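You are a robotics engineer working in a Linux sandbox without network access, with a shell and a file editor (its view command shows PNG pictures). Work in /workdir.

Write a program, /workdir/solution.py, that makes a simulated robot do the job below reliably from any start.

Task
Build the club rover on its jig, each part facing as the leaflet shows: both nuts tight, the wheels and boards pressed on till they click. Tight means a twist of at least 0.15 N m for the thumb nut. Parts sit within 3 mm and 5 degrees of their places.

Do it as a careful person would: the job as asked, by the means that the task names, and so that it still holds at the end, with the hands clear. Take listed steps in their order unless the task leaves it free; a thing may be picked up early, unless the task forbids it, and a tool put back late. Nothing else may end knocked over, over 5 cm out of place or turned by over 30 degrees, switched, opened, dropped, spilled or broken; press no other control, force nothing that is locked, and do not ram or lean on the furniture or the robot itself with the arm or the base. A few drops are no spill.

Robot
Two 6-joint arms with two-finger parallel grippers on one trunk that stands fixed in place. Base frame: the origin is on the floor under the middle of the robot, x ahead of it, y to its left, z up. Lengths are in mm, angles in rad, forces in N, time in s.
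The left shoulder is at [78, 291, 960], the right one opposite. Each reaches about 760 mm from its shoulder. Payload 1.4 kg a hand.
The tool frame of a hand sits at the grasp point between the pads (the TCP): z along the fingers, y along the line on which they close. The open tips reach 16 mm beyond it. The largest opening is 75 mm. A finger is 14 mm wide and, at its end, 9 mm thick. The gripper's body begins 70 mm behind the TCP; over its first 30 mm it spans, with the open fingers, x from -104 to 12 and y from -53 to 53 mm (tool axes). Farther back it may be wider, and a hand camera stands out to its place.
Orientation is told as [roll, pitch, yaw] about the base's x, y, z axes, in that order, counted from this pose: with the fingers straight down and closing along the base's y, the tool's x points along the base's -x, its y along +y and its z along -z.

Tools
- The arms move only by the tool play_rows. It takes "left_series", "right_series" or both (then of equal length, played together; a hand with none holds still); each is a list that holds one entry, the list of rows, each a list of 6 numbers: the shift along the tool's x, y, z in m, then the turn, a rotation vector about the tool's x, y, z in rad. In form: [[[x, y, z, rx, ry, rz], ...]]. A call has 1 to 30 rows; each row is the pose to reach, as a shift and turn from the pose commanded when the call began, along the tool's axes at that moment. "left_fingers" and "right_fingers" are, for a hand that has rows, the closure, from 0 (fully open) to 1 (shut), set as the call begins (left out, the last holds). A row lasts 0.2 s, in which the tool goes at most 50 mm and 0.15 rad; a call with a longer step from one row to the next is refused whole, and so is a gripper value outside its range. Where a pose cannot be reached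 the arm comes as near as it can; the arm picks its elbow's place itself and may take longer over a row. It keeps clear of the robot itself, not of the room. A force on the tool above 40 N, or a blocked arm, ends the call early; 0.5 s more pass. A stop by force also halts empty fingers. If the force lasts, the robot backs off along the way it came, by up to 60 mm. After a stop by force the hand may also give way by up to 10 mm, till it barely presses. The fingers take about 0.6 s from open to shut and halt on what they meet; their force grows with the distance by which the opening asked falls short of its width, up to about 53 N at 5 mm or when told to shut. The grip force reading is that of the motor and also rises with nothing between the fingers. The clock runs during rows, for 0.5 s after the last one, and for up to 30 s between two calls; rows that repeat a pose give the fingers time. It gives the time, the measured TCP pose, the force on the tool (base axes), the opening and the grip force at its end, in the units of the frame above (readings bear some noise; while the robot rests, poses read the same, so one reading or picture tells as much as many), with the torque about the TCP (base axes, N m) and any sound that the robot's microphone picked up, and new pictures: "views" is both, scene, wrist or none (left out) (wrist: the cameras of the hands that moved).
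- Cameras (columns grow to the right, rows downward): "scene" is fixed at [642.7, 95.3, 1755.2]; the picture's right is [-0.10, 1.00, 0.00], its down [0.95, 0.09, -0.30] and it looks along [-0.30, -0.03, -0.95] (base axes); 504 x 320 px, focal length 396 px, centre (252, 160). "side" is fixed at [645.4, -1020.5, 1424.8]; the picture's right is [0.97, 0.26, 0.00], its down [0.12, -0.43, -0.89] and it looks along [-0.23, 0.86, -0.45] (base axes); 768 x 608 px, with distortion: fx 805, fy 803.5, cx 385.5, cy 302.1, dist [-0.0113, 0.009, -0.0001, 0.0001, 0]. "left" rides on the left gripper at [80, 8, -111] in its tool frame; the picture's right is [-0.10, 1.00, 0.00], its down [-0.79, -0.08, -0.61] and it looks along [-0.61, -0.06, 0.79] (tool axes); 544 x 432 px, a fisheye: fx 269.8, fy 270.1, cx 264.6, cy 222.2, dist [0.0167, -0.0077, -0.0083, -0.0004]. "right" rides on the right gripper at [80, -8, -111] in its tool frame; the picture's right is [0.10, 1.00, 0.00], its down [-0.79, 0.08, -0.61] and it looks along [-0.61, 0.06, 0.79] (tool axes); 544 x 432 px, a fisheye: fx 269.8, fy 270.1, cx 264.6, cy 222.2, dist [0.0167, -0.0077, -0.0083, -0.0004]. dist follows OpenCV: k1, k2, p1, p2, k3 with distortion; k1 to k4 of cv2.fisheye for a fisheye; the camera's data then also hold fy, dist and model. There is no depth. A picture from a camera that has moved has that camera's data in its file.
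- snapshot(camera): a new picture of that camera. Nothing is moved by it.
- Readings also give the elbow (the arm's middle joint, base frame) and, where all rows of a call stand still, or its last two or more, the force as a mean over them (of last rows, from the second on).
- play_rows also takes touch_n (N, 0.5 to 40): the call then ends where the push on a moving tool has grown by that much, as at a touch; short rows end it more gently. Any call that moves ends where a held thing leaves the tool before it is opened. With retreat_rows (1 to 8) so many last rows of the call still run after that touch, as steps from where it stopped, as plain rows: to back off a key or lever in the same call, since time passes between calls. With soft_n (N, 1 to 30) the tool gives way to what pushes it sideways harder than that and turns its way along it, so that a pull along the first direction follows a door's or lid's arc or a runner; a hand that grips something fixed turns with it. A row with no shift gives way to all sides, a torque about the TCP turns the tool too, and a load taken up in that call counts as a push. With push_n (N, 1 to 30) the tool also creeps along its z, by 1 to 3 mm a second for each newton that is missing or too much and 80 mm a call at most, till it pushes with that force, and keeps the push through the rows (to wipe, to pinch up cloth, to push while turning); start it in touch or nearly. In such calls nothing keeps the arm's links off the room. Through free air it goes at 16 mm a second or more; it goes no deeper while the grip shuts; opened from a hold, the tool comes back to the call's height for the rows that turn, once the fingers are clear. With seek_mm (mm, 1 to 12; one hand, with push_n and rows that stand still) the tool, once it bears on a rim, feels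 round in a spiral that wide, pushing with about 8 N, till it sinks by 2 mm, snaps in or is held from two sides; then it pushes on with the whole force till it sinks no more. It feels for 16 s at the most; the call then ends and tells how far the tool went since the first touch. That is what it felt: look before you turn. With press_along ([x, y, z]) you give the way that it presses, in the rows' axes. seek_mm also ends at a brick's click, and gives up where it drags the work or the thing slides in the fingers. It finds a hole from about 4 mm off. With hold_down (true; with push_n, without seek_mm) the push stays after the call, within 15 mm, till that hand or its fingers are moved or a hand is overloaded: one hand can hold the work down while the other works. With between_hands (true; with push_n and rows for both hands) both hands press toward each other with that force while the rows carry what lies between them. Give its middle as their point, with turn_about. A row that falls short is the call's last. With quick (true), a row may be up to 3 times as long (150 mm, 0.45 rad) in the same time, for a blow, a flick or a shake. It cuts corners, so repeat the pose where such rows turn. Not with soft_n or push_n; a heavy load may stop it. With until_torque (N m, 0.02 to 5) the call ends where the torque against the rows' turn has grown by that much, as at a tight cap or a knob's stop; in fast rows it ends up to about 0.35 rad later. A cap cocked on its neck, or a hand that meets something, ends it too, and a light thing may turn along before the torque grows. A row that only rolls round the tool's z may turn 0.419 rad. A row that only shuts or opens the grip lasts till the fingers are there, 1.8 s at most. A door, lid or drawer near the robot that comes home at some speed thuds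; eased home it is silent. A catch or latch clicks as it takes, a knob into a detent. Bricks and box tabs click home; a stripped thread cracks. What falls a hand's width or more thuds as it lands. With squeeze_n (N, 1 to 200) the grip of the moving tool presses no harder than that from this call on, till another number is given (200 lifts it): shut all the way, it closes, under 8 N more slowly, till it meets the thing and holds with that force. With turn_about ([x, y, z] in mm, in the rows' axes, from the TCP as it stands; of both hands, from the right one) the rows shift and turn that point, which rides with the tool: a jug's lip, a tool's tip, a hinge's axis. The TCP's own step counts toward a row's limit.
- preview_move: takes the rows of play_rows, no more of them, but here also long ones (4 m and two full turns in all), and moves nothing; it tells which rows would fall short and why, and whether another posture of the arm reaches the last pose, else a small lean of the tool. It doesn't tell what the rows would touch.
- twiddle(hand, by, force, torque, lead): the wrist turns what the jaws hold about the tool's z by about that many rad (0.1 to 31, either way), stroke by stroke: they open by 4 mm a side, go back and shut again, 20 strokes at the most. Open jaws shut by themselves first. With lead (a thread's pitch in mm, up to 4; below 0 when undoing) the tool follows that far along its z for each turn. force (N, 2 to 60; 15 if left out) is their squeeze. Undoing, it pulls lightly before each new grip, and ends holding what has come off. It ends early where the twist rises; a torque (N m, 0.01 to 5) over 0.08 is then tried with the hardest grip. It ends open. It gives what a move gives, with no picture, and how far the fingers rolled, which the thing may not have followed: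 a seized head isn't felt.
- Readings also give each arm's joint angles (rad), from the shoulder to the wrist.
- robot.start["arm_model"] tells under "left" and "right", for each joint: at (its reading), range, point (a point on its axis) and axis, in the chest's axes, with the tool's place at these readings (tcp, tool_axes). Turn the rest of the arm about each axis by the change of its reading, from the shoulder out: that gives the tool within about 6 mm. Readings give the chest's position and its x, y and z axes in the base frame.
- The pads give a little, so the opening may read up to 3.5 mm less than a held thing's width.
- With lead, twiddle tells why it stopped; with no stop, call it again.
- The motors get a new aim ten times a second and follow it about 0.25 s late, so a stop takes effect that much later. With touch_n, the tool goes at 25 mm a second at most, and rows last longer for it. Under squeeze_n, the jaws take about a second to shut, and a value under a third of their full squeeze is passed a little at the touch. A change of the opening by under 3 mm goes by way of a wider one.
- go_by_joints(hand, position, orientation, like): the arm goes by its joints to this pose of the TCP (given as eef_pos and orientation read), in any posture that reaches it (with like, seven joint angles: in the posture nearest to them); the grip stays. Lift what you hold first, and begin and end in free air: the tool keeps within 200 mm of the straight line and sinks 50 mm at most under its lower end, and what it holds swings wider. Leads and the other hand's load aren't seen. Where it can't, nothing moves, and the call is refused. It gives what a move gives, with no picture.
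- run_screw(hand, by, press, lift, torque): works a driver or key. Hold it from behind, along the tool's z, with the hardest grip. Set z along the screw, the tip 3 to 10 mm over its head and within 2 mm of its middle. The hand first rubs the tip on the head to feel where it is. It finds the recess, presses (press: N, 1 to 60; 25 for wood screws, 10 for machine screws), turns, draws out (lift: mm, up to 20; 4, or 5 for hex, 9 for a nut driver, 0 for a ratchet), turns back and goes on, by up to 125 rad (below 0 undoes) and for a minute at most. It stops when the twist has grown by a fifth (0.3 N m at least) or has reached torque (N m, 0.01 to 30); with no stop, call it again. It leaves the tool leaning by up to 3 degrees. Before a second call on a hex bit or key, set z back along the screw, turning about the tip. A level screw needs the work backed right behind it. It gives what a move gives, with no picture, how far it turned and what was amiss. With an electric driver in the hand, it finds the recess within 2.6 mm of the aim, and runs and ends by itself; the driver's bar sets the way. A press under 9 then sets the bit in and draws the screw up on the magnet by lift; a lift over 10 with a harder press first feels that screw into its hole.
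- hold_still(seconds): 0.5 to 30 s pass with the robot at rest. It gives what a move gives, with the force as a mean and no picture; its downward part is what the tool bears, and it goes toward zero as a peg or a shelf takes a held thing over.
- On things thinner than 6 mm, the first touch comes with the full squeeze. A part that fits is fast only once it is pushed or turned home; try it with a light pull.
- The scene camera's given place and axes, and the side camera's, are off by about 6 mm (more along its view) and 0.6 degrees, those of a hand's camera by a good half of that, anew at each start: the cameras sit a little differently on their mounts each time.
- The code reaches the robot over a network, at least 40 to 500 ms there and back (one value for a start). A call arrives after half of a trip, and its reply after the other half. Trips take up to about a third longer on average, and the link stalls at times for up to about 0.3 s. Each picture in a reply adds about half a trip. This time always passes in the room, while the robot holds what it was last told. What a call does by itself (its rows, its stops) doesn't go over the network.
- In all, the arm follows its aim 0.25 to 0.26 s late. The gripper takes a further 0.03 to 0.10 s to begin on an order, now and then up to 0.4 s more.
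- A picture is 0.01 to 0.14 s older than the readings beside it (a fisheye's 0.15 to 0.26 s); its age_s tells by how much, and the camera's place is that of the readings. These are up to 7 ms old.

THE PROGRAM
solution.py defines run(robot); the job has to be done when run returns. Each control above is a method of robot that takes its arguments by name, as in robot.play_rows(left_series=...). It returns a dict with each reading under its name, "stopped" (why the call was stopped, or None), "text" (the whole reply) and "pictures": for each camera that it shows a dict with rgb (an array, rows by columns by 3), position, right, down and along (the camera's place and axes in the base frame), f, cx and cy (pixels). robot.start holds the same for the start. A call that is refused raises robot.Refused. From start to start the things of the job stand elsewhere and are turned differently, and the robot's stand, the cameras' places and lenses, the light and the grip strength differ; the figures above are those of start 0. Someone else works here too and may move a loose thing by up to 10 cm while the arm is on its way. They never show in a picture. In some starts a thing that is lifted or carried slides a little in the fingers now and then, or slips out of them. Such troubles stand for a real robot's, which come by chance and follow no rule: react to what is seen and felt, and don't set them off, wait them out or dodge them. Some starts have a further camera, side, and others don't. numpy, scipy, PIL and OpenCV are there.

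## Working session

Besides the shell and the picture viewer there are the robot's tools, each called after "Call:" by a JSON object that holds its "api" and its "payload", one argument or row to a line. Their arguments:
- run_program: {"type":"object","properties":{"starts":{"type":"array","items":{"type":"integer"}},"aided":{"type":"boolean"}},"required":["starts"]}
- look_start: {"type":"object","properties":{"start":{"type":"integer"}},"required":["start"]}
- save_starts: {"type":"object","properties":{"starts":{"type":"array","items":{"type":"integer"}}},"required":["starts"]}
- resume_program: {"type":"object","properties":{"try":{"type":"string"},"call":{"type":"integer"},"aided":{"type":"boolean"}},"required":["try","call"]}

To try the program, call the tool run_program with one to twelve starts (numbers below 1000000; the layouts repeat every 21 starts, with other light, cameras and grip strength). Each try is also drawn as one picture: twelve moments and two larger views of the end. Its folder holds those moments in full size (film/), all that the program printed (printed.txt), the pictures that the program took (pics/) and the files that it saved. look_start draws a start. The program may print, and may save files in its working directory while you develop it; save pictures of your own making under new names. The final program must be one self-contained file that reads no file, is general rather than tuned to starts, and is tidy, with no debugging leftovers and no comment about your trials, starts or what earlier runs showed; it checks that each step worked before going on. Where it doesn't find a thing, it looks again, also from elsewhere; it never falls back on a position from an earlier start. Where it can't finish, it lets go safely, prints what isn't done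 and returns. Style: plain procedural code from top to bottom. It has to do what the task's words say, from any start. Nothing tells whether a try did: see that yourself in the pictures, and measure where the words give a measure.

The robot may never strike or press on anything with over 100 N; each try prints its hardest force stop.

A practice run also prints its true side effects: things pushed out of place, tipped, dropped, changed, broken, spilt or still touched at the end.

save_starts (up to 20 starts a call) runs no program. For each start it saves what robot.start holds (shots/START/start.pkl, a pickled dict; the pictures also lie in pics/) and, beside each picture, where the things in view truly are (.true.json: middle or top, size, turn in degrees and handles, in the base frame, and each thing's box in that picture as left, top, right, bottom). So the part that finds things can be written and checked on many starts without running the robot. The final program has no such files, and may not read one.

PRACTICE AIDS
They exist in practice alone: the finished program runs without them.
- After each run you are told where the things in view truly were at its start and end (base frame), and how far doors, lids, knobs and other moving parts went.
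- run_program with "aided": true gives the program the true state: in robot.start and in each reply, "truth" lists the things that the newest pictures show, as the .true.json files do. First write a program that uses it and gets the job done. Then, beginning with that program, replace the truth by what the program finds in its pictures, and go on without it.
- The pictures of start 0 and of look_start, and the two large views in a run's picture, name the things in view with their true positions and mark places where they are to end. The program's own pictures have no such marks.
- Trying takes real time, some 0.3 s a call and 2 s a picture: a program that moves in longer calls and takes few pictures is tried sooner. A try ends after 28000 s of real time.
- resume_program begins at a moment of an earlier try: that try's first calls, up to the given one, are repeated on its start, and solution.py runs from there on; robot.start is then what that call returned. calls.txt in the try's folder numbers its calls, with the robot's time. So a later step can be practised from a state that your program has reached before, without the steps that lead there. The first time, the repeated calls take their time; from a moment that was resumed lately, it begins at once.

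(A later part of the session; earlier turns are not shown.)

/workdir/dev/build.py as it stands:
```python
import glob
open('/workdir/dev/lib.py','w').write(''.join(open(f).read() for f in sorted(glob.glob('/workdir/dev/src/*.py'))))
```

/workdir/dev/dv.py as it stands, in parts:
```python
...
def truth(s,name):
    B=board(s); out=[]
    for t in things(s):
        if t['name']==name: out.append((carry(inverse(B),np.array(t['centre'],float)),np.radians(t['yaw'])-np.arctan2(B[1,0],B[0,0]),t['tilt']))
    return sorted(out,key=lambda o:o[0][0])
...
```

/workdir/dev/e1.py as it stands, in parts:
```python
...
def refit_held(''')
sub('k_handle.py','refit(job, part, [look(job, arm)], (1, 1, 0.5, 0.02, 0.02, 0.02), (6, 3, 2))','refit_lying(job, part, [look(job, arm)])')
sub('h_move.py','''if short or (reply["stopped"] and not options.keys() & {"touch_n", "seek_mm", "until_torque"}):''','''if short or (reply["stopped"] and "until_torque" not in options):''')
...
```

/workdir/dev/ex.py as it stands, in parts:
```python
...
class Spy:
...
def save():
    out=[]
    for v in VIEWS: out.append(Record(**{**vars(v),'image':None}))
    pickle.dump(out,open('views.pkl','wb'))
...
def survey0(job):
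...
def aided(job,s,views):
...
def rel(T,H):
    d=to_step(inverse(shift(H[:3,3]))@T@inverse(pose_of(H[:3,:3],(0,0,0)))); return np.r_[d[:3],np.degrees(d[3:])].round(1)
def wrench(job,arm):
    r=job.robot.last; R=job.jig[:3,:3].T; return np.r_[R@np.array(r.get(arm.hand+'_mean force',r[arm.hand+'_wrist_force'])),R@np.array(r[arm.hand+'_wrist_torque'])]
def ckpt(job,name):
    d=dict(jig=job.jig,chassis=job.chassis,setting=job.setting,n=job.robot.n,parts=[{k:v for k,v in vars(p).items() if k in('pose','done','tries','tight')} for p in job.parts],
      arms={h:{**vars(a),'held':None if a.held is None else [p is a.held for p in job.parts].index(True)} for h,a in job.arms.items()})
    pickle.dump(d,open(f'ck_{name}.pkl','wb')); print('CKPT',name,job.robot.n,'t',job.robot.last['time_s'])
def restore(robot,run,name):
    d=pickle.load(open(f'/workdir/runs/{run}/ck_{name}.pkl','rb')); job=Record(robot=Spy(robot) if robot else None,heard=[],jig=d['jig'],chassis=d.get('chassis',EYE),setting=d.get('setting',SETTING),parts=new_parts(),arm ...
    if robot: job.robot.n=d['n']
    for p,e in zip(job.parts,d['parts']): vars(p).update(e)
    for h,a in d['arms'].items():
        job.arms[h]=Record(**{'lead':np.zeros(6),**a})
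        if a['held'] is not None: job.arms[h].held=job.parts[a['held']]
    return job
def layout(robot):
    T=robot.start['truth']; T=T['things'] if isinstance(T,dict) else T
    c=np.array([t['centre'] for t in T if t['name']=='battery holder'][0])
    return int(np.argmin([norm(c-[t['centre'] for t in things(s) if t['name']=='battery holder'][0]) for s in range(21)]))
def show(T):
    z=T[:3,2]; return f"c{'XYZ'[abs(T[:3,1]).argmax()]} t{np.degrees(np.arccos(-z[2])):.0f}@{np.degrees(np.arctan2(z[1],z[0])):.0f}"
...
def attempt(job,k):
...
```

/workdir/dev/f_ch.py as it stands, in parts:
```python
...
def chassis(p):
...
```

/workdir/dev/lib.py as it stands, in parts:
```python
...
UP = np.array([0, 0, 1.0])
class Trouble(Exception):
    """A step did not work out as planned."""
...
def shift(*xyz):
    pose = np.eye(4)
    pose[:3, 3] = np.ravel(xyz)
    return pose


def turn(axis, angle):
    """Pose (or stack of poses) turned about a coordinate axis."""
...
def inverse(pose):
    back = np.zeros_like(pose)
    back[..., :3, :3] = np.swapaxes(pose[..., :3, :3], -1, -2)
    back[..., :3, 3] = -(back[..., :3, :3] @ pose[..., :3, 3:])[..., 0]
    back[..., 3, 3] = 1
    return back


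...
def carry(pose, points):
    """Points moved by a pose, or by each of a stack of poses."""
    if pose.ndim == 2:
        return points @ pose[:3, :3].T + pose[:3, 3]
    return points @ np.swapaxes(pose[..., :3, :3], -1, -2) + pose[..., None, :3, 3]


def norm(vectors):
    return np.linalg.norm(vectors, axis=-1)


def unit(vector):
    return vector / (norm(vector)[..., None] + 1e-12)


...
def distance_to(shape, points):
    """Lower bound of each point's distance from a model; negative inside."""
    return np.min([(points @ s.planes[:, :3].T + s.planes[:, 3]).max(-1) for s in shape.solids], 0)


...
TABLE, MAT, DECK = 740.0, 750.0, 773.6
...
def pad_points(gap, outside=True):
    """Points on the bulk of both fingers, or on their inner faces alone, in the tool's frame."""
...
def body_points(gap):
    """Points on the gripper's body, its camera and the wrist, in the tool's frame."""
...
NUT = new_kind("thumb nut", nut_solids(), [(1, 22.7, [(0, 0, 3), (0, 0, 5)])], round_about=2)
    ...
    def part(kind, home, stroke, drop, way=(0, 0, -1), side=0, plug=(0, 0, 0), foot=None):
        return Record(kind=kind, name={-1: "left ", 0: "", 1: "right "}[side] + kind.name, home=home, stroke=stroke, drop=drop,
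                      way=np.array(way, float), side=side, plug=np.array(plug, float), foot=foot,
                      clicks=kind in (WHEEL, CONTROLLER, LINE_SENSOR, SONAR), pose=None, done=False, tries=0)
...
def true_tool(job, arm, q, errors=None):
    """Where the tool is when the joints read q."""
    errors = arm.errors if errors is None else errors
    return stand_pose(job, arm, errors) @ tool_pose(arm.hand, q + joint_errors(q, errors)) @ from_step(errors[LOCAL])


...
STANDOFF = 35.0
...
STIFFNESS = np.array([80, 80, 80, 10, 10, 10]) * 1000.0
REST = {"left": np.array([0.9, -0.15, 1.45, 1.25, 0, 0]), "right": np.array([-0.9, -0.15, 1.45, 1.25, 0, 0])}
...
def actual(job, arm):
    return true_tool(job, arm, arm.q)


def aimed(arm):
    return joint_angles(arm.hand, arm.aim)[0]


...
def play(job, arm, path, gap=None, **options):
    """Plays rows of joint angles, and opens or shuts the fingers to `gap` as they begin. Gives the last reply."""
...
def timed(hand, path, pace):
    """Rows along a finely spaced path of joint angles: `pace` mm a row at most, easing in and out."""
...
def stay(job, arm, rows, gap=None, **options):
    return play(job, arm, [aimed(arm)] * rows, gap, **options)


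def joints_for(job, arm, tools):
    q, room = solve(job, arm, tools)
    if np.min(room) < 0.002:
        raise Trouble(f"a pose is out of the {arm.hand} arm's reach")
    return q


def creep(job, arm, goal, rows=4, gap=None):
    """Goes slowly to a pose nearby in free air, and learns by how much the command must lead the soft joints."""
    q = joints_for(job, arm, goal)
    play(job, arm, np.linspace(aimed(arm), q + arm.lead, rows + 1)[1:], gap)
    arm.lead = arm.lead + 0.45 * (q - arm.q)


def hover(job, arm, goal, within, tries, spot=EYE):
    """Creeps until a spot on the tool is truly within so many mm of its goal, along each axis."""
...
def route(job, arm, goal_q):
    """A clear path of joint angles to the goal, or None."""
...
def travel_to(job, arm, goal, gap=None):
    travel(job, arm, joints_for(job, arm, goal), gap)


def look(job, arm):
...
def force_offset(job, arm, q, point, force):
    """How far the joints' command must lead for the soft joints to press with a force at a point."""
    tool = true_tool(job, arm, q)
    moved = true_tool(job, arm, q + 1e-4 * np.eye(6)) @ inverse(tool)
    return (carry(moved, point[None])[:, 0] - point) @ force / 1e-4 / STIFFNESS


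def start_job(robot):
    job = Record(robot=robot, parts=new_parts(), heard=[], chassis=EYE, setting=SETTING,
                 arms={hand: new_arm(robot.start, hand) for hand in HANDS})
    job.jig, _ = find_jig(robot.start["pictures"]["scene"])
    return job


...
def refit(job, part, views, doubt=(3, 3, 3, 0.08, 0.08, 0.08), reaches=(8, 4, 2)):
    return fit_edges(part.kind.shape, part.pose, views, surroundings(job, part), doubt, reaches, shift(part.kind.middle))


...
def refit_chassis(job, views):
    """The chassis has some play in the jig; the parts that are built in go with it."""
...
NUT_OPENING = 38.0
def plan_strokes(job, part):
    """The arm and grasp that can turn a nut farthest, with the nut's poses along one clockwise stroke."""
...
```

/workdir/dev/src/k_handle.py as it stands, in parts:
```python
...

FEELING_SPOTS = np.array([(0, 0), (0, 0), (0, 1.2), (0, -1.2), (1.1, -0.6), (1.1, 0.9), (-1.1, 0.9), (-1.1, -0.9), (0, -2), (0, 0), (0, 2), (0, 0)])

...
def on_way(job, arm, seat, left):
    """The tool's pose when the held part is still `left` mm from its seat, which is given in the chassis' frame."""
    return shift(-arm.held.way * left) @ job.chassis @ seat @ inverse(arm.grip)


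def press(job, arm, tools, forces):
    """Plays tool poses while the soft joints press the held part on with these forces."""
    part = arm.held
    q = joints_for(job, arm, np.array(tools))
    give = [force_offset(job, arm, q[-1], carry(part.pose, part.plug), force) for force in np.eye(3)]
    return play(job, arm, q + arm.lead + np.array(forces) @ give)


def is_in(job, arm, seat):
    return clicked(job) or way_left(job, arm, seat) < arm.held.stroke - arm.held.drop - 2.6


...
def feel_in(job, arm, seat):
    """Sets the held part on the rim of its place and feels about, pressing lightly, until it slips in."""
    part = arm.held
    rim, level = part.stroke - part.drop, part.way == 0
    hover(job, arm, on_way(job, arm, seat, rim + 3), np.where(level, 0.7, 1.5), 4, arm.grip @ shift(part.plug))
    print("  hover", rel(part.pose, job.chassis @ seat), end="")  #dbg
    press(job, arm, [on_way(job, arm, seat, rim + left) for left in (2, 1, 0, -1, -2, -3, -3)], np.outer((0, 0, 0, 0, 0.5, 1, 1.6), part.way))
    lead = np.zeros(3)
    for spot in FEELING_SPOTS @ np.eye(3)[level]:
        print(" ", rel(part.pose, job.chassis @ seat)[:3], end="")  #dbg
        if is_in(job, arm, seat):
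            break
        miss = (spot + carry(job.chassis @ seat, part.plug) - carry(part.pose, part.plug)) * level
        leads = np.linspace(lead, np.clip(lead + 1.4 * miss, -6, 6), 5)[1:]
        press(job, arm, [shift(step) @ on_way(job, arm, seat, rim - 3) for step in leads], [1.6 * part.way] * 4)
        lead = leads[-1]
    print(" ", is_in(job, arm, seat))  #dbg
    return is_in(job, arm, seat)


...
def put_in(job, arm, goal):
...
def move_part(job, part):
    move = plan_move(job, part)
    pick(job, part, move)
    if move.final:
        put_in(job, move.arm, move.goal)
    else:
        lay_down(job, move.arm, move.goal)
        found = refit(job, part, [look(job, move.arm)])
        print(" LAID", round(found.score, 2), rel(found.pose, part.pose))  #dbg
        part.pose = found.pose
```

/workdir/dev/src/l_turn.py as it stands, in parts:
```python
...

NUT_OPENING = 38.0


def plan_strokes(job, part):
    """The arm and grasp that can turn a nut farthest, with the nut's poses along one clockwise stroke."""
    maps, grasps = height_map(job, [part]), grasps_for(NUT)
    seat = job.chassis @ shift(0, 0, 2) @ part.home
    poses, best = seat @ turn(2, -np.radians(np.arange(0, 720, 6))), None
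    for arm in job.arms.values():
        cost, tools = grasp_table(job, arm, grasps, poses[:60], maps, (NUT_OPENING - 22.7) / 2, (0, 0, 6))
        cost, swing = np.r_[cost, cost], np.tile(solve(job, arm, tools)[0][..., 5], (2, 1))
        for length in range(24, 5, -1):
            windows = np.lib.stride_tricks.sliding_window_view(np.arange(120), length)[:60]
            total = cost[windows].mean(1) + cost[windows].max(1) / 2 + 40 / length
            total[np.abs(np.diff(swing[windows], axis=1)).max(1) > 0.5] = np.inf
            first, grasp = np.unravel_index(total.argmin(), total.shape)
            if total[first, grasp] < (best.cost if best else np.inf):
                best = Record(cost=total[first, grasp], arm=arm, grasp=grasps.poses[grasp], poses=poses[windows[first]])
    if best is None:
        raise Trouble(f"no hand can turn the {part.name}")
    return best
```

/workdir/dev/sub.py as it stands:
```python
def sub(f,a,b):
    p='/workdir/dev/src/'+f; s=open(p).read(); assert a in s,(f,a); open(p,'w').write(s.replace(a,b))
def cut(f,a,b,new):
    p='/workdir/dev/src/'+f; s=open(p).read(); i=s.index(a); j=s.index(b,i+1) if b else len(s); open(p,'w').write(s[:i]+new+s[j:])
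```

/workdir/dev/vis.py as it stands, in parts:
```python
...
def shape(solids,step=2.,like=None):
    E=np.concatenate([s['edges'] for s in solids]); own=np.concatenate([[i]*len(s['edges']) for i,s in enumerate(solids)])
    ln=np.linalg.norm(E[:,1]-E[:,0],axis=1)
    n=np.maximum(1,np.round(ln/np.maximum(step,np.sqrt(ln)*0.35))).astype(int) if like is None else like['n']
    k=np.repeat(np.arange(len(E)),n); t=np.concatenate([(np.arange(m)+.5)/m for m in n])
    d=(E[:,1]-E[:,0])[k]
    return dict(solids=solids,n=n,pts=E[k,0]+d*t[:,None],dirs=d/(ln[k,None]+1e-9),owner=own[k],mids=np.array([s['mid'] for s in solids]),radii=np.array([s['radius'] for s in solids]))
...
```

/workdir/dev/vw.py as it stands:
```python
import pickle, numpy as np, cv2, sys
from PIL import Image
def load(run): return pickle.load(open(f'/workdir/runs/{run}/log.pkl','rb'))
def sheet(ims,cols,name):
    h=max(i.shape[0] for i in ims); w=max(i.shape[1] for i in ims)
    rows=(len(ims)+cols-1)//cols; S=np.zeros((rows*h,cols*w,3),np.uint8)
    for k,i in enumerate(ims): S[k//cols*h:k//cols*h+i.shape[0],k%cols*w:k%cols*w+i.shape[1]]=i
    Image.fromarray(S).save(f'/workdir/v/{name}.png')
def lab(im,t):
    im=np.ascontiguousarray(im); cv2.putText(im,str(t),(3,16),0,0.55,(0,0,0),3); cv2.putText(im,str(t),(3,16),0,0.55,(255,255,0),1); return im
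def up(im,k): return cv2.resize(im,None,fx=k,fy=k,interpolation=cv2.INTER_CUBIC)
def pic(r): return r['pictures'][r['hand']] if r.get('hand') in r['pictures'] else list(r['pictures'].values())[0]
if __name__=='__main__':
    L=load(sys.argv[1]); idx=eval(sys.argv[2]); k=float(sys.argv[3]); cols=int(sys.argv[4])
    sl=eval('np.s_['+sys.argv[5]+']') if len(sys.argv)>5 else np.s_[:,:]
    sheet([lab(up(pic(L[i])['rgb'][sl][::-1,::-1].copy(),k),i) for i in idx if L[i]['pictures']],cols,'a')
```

View /workdir/v/a.png

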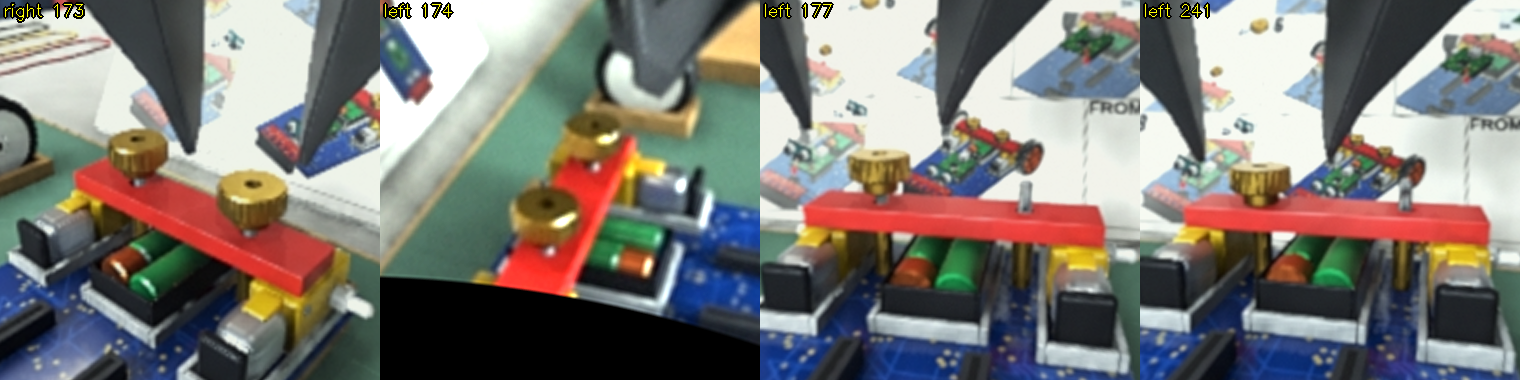

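```bash
cd /workdir/dev; export OMP_NUM_THREADS=1 OPENBLAS_NUM_THREADS=1; cat > t1.py <<'E'
from ex import *
job=restore(None,'027_start11','6'); b=plan_strokes(job,job.parts[4]); T=b.poses@b.grasp
for arm,g,gap in((job.arms['right'],REST['right'],30),(job.arms['left'],joints_for(job,job.arms['left'],shift(0,0,2)@T[0]@shift(0,0,-35)),38)):
    path=route(job,arm,g); rows=timed(arm.hand,path,44); print(arm.hand,arm.gap,len(rows))
    for q in np.r_[[aimed(arm)],rows]:
        t=true_tool(job,arm,q); print(t[:3,3].round(0),show(t),distance_to(NUT.shape,carry(inverse(job.parts[5].pose)@t,np.r_[pad_points(gap),body_points(gap)])).min().round(1))
    arm.q=g
E
python3 t1.py
```

```text
right 28.3 18
[ 41.  36. 861.] cX t33@122 22.6
[ 59.  40. 870.] cX t33@120 30.0
[ 95.  47. 887.] cX t33@116 48.0
[132.  50. 905.] cX t33@111 73.6
[170.  50. 922.] cX t33@107 107.3
[207.  46. 938.] cX t33@103 139.9
[244.  39. 955.] cX t32@98 168.5
[280.  28. 971.] cX t32@94 199.2
[315.  14. 987.] cX t32@89 227.3
[ 348.   -4. 1002.] cX t32@85 261.7
[ 380.  -26. 1017.] cX t32@80 295.2
[ 409.  -50. 1032.] cX t32@75 326.6
[ 435.  -78. 1046.] cX t32@70 355.3
[ 458. -109. 1060.] cX t32@65 383.8
[ 477. -143. 1072.] cX t32@59 414.1
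[ 492. -180. 1084.] cX t32@54 445.7
[ 502. -218. 1096.] cX t31@48 473.7
[ 507. -257. 1106.] cY t31@42 494.0
[ 507. -277. 1111.] cY t31@39 506.0
left 27.8 18
[-101.  -26.  989.] cY t55@0 148.6
[-101.  -26.  981.] cY t52@1 139.4
[-99. -24. 965.] cY t47@3 128.9
[-97. -22. 951.] cY t42@5 123.2
[-94. -20. 938.] cY t38@9 118.5
[-92. -18. 926.] cY t33@14 109.6
[-88. -16. 915.] cY t29@21 103.7
[-84. -14. 905.] cY t26@29 94.7
[-79. -11. 896.] cX t24@40 86.2
[-74.  -8. 887.] cX t23@53 77.7
[-68.  -5. 879.] cX t23@66 69.4
[-61.  -1. 872.] cX t25@78 61.2
[-54.   3. 866.] cX t27@88 53.4
[-47.   6. 861.] cX t31@96 45.9
[-39.  10. 856.] cX t35@102 40.8
[-32.  14. 853.] cX t39@106 34.1
[-24.  18. 850.] cX t43@110 25.8
[-16.  22. 849.] cX t48@113 18.1
[-12.  23. 848.] cX t50@114 15.5
```

```bash
cd /workdir/dev; ls ../runs/027_start11/film ../runs/028_start11/pics; cat > t1.py <<'E'
from vw import *
import glob
ims=[]
for f in sorted(glob.glob('../runs/028_start11/film/*'))[6:9]+sorted(glob.glob('../runs/027_start11/film/*'))[-1:]:
    a=np.array(Image.open(f).convert('RGB')); print(a.shape); h,w=a.shape[:2]; ims.append(lab(up(a[int(h*.15):int(h*.55),int(w*.3):int(w*.62)],2.3),f[8:]))
sheet(ims,4,'a')
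E
python3 t1.py
```

```text
../runs/027_start11/film:
00_0s.png
01_20s.png
02_40s.png
03_60s.png
04_77s.png
05_95s.png
06_121s.png
07_146s.png
08_179s.png
09_211s.png
10_253s.png
11_285s.png

../runs/028_start11/pics:
210_left.json
210_left.png
213_left.json
213_left.png
287_left.json
287_left.png
(400, 640, 3)
(400, 640, 3)
(400, 640, 3)
(400, 640, 3)
```

View /workdir/v/a.png

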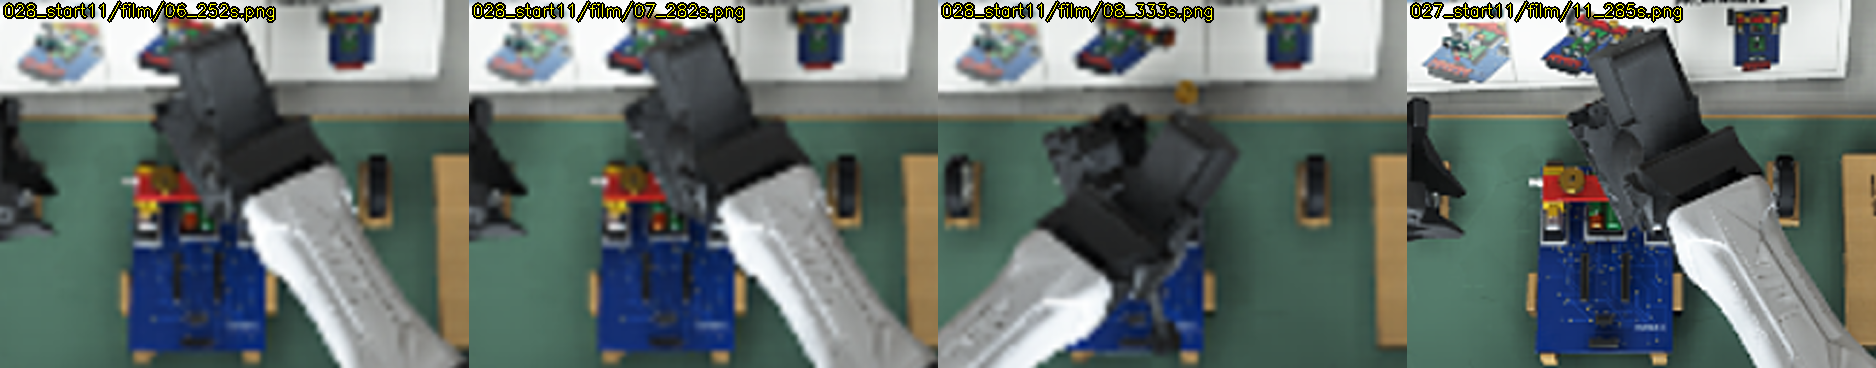

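```bash
cd /workdir/dev; cat > t1.py <<'E'
from vw import *
import glob
f1='../runs/028_start11/pics/210_left.png'; f2=sorted(glob.glob('../runs/027_start11/pics/*left.png'))[-1]; print(f2)
sheet([np.array(Image.open(f).convert('RGB'))[::-1,::-1] for f in (f1,f2)],2,'a')
E
python3 t1.py
```

```text
../runs/027_start11/pics/208_left.png
```

View /workdir/v/a.png

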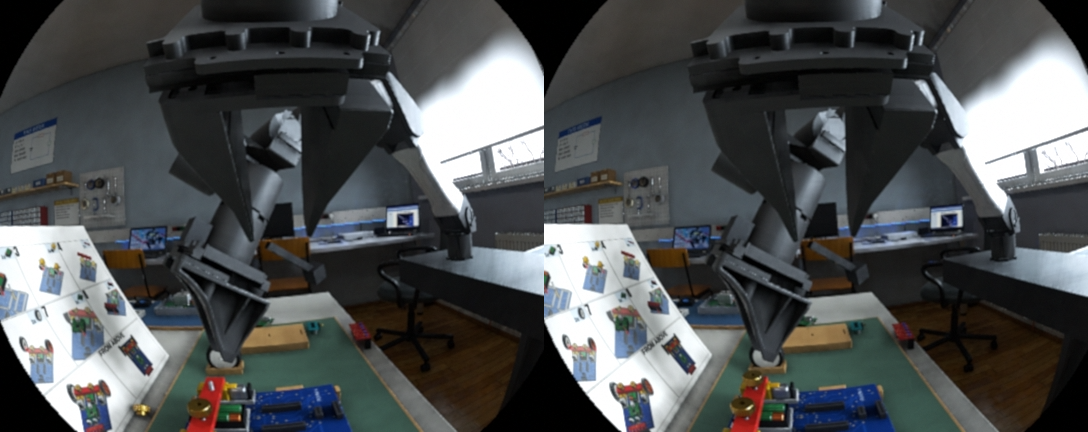

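```bash
cd /workdir; cat > solution.py <<'E'
import sys; sys.path.insert(0,'/workdir/dev')
from ex import *
def run(robot):
  try:
    job=restore(robot,'028_start11','s14'); part=job.parts[4]
    b=plan_strokes(job,part); arm=b.arm; job.robot.loud=True
    n=int(np.radians(6*len(b.poses))/.125)
    ang=np.radians(6*(len(b.poses)-1))*np.linspace(0,1,n+1); lead=arm.lead
    for k,sq in enumerate([15]*9+[20,25,30,35,45,55]):
        path=shift(0,0,0)@b.poses[0]@turn(2,-ang)@b.grasp
        q=joints_for(job,arm,path); axis=b.poses[0][:3,3]
        push=np.array([force_offset(job,arm,x,axis,-.7*UP) for x in q])
        stay(job,arm,4,0,squeeze_n=sq); out=f'{k} sq{sq}'
        for seg in(slice(1,n//2),slice(n//2,None)):
            r=play(job,arm,(q+push)[seg]); w=wrench(job,arm); T=actual(job,arm)
            out+=f" | g{arm.gap} {r[arm.hand+'_grip_force']} tq{w[3:].round(2)} jt{((aimed(arm)-arm.q)*STIFFNESS/1000).round(2)}"
        print(out,job.heard)
        back=q[::-1]+np.linspace(0,1,len(q))[:,None]*lead
        play(job,arm,np.r_[[q[-1]]*2,back[1:]],NUT_OPENING); lead=lead+.4*(q[0]-arm.q)
    creep(job,arm,path[0]@shift(0,0,-35)); v=look(job,arm); refit_chassis(job,[v]); print(rel(job.chassis@shift(0,0,DECK),shift(0,0,DECK)))
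  except Trouble as e: print('END',e)
  finally: save()
E
```

```text
(no output)
```

Call:
{"api": "resume_program", "payload": {
  "try": "028_start11",
  "call": 224
}}

```text
start 11: the program ran to its end; ended at 633 s after 62 calls; force stops 0; side effects: none; picture: runs/029_start11/film.png
truly, at the start (base frame, mm): battery holder middle [544.0, 262.0, 760.0], turned 85.0 degrees; gear motor middle [451.0, 136.0, 761.0], turned 85.0 degrees; gear motor middle [450.0, -177.0, 761.0], turned 95.0 degrees; motor clamp middle [446.0, 240.0, 762.0], turned -90.0 degrees; thumb nut middle [395.0, 314.0, 757.0], turned 9.0 degrees; thumb nut middle [390.0, 72.0, 757.0], turned 83.0 degrees; drive wheel middle [590.0, 140.0, 778.0], turned 180.0 degrees; drive wheel middle [590.0, -180.0, 778.0], turned 0.0 degrees; controller board middle [537.0, -370.0, 762.0], turned 54.0 degrees; line sensor middle [345.0, -249.0, 752.0], turned -97.0 degrees; sonar module middle [421.0, -313.0, 758.0], turned 86.0 degrees; knurled nut middle [619.0, -445.0, 757.0], turned 180.0 degrees; yellow banana plug middle [620.0, 464.0, 746.0], turned 91.0 degrees; yellow banana plug middle [620.0, 424.0, 746.0], turned -95.0 degrees; black banana plug middle [620.0, 488.0, 746.0], turned 112.0 degrees; red banana plug middle [620.0, 400.0, 746.0], turned 117.0 degrees
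truly, at the end (base frame, mm): battery holder middle [573.0, -21.0, 784.0], turned 90.0 degrees; gear motor middle [572.0, 32.0, 785.0], turned 47.0 degrees; gear motor middle [572.0, -74.0, 785.0], turned 142.0 degrees; motor clamp middle [582.0, -21.0, 800.0], turned -90.0 degrees; thumb nut middle [581.0, 6.0, 811.0], turned -35.0 degrees; thumb nut middle [692.0, -61.0, 749.0], turned -159.0 degrees; drive wheel middle [590.0, 140.0, 778.0], turned 180.0 degrees; drive wheel middle [590.0, -180.0, 778.0], turned 0.0 degrees; controller board middle [537.0, -370.0, 762.0], turned 54.0 degrees; line sensor middle [345.0, -249.0, 752.0], turned -97.0 degrees; sonar module middle [421.0, -313.0, 758.0], turned 86.0 degrees; rover chassis middle [525.0, -21.0, 787.0], turned -90.0 degrees; green work board middle [516.0, -20.0, 757.0], turned -90.0 degrees; rover leaflet middle [800.0, -29.0, 873.0], turned -88.0 degrees; red banana plug middle [620.0, 360.0, 746.0], turned 94.0 degrees; red banana plug middle [620.0, 400.0, 746.0], turned 117.0 degrees
0 sq15 | g22.4 11.4 tq[-0.08  0.04  0.09] jt[ 0.17 -0.23  0.24  0.16  0.11  0.05] | g22.4 11.6 tq[ 0.21 -0.07 -0.01] jt[ 0.38  0.29 -0.62  0.11  0.07  0.02] []
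1 sq15 | g21.8 15.7 tq[ 0.2  -0.03  0.15] jt[ 0.17  0.06 -0.21  0.22  0.12  0.06] | g21.8 15.2 tq[0.09 0.02 0.09] jt[ 0.2   1.74 -3.58  0.42  0.03  0.07] []
2 sq15 | g22.0 14.6 tq[-0.06  0.05  0.17] jt[-0.08 -0.34 -0.36  0.35  0.03  0.02] | g22.0 14.6 tq[0.15 0.05 0.09] jt[ 0.33  1.22 -2.53  0.36  0.02  0.02] []
3 sq15 | g22.0 11.9 tq[-0.01 -0.01  0.13] jt[ 0.22  0.2  -0.09  0.17  0.14  0.06] | g22.0 11.4 tq[0.16 0.04 0.2 ] jt[ 0.06  0.49 -0.69  0.08  0.02 -0.02] []
4 sq15 | g22.3 13.3 tq[-0.04  0.    0.17] jt[ 0.19  0.19 -0.11  0.21  0.15  0.12] | g22.3 13.7 tq[0.12 0.03 0.12] jt[-0.12  0.67 -0.14  0.06  0.01  0.03] []
5 sq15 | g22.1 11.9 tq[0.   0.01 0.16] jt[-0.02  0.16  0.04  0.18  0.06  0.14] | g22.3 11.2 tq[ 0.12 -0.05  0.11] jt[-0.02  1.29 -1.6   0.18  0.03  0.06] []
6 sq15 | g22.4 11.5 tq[-0.14  0.09  0.21] jt[0.08 0.16 0.16 0.12 0.1  0.12] | g22.2 12.0 tq[0.1  0.05 0.16] jt[-0.16  1.04 -0.9   0.06  0.05 -0.02] []
7 sq15 | g22.3 10.5 tq[-0.06  0.05  0.22] jt[-0.06  0.04 -0.29  0.28  0.05  0.09] | g22.3 11.1 tq[0.09 0.04 0.21] jt[ 0.1   1.34 -2.09  0.25  0.06  0.11] []
8 sq15 | g21.9 10.3 tq[-0.09  0.11  0.2 ] jt[0.08 0.26 0.17 0.16 0.11 0.12] | g22.0 11.6 tq[0.14 0.03 0.09] jt[ 0.12  1.24 -1.59  0.17  0.08  0.09] []
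9 sq20 | g21.8 16.7 tq[ 0.09 -0.08  0.31] jt[ 0.15  0.27 -0.28  0.27  0.15  0.15] | g22.0 17.3 tq[0.02 0.04 0.16] jt[-0.12  1.45 -1.86  0.21  0.04  0.09] []
10 sq25 | g21.6 22.6 tq[-0.07  0.06  0.21] jt[ 0.15 -0.18  0.78  0.04  0.16  0.22] | g21.6 21.7 tq[0.13 0.03 0.31] jt[ 0.17  0.58 -0.7   0.09  0.1   0.09] []
11 sq30 | g21.4 25.8 tq[-0.05 -0.02  0.16] jt[ 0.19  0.38 -0.    0.26  0.11  0.09] | g21.4 26.4 tq[0.13 0.01 0.24] jt[ 0.1   1.69 -2.16  0.26  0.03  0.11] []
12 sq35 | g21.6 34.2 tq[ 0.03 -0.2   0.12] jt[ 0.22  0.08 -0.05  0.26  0.13  0.09] | g21.4 33.8 tq[ 0.16 -0.03  0.13] jt[-0.04  2.89 -4.96  0.46  0.08  0.12] []
13 sq45 | g21.7 42.3 tq[0.07 0.02 0.35] jt[ 0.15 -0.18  0.21  0.22  0.17  0.23] | g21.6 41.8 tq[0.19 0.06 0.22] jt[-0.14  1.7  -2.6   0.2   0.16  0.11] []
14 sq55 | g21.3 57.9 tq[-0.01  0.04  0.42] jt[0.4  0.09 0.26 0.22 0.3  0.32] | g21.6 58.3 tq[ 0.28 -0.    0.51] jt[-0.06  1.93 -2.9   0.33  0.07  0.32] []
[ 0.2  0.6  0.1  0.1 -0.1  0. ]
```

```bash
cd /workdir/dev; export OMP_NUM_THREADS=1 OPENBLAS_NUM_THREADS=1
cat > e2.py <<'E'
from sub import *
sub('l_turn.py','seat = job.chassis @ shift(0, 0, 2) @ part.home','seat = job.chassis @ shift(0, 0, 2.5) @ part.home')
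sub('l_turn.py','NUT_OPENING = 38.0\n','NUT_OPENING, NUT_TWIST, THREAD_PITCH = 38.0, 0.22, 0.8\n')
open('/workdir/dev/src/l_turn.py','a').write('''

def stroke(job, arm, plan, height, push):
    """Turns the nut through one stroke and swings the open fingers back. Gives the angle turned, and whether the twist stopped it."""
    sweep = np.radians(6) * (len(plan.poses) - 1)
    angles = np.linspace(0, sweep, int(sweep / 0.135) + 2)
    nuts = shift(0, 0, height) @ job.chassis @ plan.start @ turn(2, -angles)
    q = joints_for(job, arm, nuts @ plan.grasp)
    hover(job, arm, nuts[0] @ plan.grasp, 2.2, 2) if np.abs((actual(job, arm) - nuts[0] @ plan.grasp)[:3, 3]).max() > 2.2 else None
    rows = q + np.linspace(1, 0, len(q))[:, None] * arm.lead + [force_offset(job, arm, row, nuts[0, :3, 3], -push * UP) for row in q]
    stay(job, arm, 2, 0, squeeze_n=50)
    if not 19 < arm.gap < 25:
        raise Trouble("the nut is not between the fingers")
    reply = play(job, arm, rows[1:], until_torque=NUT_TWIST)
    reached = norm(q - arm.q).argmin()
    print(f" [{np.degrees(angles[reached]):.0f} {wrench(job, arm)[5]:.2f} g{arm.gap} z{(actual(job, arm) - nuts[reached] @ plan.grasp)[2, 3]:.1f}{' STOP' * bool(reply['stopped'])}]", end="")  #dbg
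    back = (q + np.linspace(1, 0, len(q))[:, None] * arm.lead)[:reached:2][::-1]
    play(job, arm, np.r_[[q[reached]] * 2, back, q[:1] + arm.lead], NUT_OPENING, quick=True)
    arm.lead = arm.lead + 0.4 * (q[0] - arm.q)
    return angles[reached], bool(reply["stopped"])


def tighten(job, part):
    """Turns a nut down, stroke by stroke, until it has twice in a row withstood the twist."""
    plan = plan_strokes(job, part)
    arm, plan.start = plan.arm, inverse(job.chassis) @ plan.poses[0]
    standoff = plan.poses[0] @ plan.grasp @ shift(0, 0, -STANDOFF)
    print("## tighten", arm.hand, show(standoff), len(plan.poses) * 6, "t", job.robot.last["time_s"])  #dbg
    travel_to(job, arm, standoff, NUT_OPENING)
    refit_chassis(job, [look(job, arm)])
    creep(job, arm, standoff @ shift(0, 0, STANDOFF - 14))
    turned, withstood = 0, 0
    while withstood < 2:
        if turned > 11 * 2 * np.pi:
            raise Trouble(f"the {part.name} does not get tight")
        angle, stopped = stroke(job, arm, plan, max(2.5 - THREAD_PITCH * turned / (2 * np.pi), 0), 1.5 if turned < 6 else 0.3)
        turned, withstood = turned + angle, (withstood + 1) * stopped
    creep(job, arm, standoff, 5)
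    part.pose = job.chassis @ part.home
    found = refit(job, part, [look(job, arm)], (0.5, 0.5, 3, 0.01, 0.01, 0.01))  #dbg
    print(" TIGHT", round(turned / 2 / np.pi, 1), round(found.score, 2), rel(found.pose, part.pose), "t", job.robot.last["time_s"])  #dbg
''')
sub('k_handle.py','''        put_in(job, move.arm, move.goal)
''','''        put_in(job, move.arm, move.goal)
        if part.kind is NUT:
            tighten(job, part)
''')
sub('k_handle.py','FEELING_SPOTS = np.array([(0, 0), (0, 0), (0, 1.2), (0, -1.2), (1.1, -0.6), (1.1, 0.9), (-1.1, 0.9), (-1.1, -0.9), (0, -2), (0, 0), (0, 2), (0, 0)])',
'''FEELING_SPOTS = np.array([(0, 0)] + [(radius * np.cos(angle), radius * np.sin(angle)) for radius, angles in (
    (1.3, np.arange(5) * 2.51), (2.3, np.arange(7) * 1.8)) for angle in angles])''')
cut('k_handle.py','    lead = np.zeros(3)\n    for spot','    print(" ", is_in','''    lead, drag = np.zeros(3), 2.0
    for spot in FEELING_SPOTS @ np.eye(3)[level] + carry(job.chassis @ seat, part.plug):
        print(" ", rel(part.pose, job.chassis @ seat)[:3], end="")  #dbg
        if is_in(job, arm, seat):
            break
        way = unit((spot - carry(part.pose, part.plug)) * level)
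        leads = np.linspace(lead, spot - carry(job.chassis @ seat, part.plug) + drag * way, 5)[1:]
        press(job, arm, [shift(step) @ on_way(job, arm, seat, rim - 3) for step in leads], [1.3 * part.way] * 4)
        lead, drag = leads[-1], np.clip(drag + 0.7 * (spot - carry(part.pose, part.plug)) @ way, 0.5, 5)
''')
E
python3 e2.py; python3 build.py; cd ..; cat > solution.py <<'E'
import sys; sys.path.insert(0,'/workdir/dev')
from ex import *
def run(robot):
  try:
    s=layout(robot); job=start_job(Spy(robot)); vs=survey0(job); aided(job,s,vs); ckpt(job,'0')
    for k in range(10): attempt(job,k)
  except Trouble as e: print('END',e)
  finally: save()
E
cd dev; python3 - <<'E'
from dv import *
for s in range(21):
    print(s,' '.join(f"{n[:4]}:{c[0]:.0f},{c[1]:.0f},t{t:.0f}" for n in('battery holder','thumb nut','controller board','line sensor','sonar module') for c,a,t in truth(s,n)))
E
```

```text
0 batt:-43,-161,t0 thum:-287,33,t0 thum:-93,-10,t0 cont:240,-169,t16 line:108,-180,t49 sona:333,-71,t90
1 batt:-213,-162,t0 thum:-231,161,t0 thum:-69,-115,t0 cont:236,137,t0 line:-4,-185,t51 sona:349,106,t90
2 batt:-351,72,t0 thum:-385,0,t0 thum:-31,-158,t0 cont:248,-162,t0 line:341,-100,t0 sona:405,34,t97
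3 batt:-177,-158,t0 thum:-356,-8,t0 thum:-343,-121,t0 cont:161,-156,t16 line:141,134,t0 sona:247,178,t97
4 batt:-131,-11,t0 thum:-206,-177,t0 thum:-78,132,t0 cont:-21,134,t0 line:321,-10,t0 sona:65,-134,t90
5 batt:-324,42,t0 thum:-302,-148,t0 thum:-281,159,t45 cont:89,-161,t0 line:310,151,t0 sona:339,-29,t90
6 batt:-252,-173,t17 thum:-377,13,t0 thum:-175,-4,t0 cont:177,-161,t16 line:303,132,t0 sona:102,68,t90
7 batt:-110,-160,t0 thum:-328,-151,t0 thum:-183,125,t0 cont:261,167,t59 line:227,-135,t0 sona:191,108,t90
8 batt:-336,55,t0 thum:-210,44,t0 thum:11,-174,t23 cont:327,-50,t15 line:265,-192,t90 sona:121,164,t90
9 batt:-247,-136,t0 thum:-328,47,t0 thum:-256,105,t0 cont:337,-47,t0 line:-7,-183,t52 sona:76,131,t90
10 batt:-324,44,t0 thum:-209,-137,t0 thum:-113,24,t0 cont:189,144,t16 line:254,-151,t0 sona:341,-29,t90
11 batt:-282,19,t0 thum:-334,-130,t0 thum:-92,-135,t0 cont:350,12,t0 line:229,-180,t0 sona:293,-104,t90
12 batt:-217,-8,t0 thum:-148,-176,t14 thum:-136,-11,t0 cont:262,133,t4 line:338,-148,t0 sona:138,-122,t90
13 batt:-268,-170,t17 thum:-386,-32,t0 thum:-93,-142,t0 cont:106,130,t0 line:346,-4,t0 sona:15,134,t90
14 batt:-56,-144,t0 thum:-338,17,t0 thum:-5,-176,t45 cont:210,141,t16 line:296,-145,t0 sona:399,-104,t167
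15 batt:-125,-168,t20 thum:-369,-23,t20 thum:-195,158,t45 cont:168,-168,t16 line:40,-141,t0 sona:108,-4,t90
16 batt:-39,142,t0 thum:-372,-45,t45 thum:-320,-137,t0 cont:360,-27,t16 line:348,-138,t0 sona:153,-140,t90
17 batt:-361,64,t2 thum:-223,159,t0 thum:-95,-20,t0 cont:53,134,t0 line:262,148,t16 sona:82,-110,t90
18 batt:-216,-136,t0 thum:-115,-185,t0 thum:-108,-77,t0 cont:320,136,t16 line:339,13,t0 sona:325,-150,t90
19 batt:-5,144,t0 thum:-370,-41,t18 thum:-144,5,t0 cont:260,61,t0 line:358,-114,t0 sona:293,187,t90
20 batt:-202,-158,t0 thum:-347,18,t0 thum:-110,-9,t0 cont:334,8,t16 line:331,-91,t0 sona:-10,-117,t90
```

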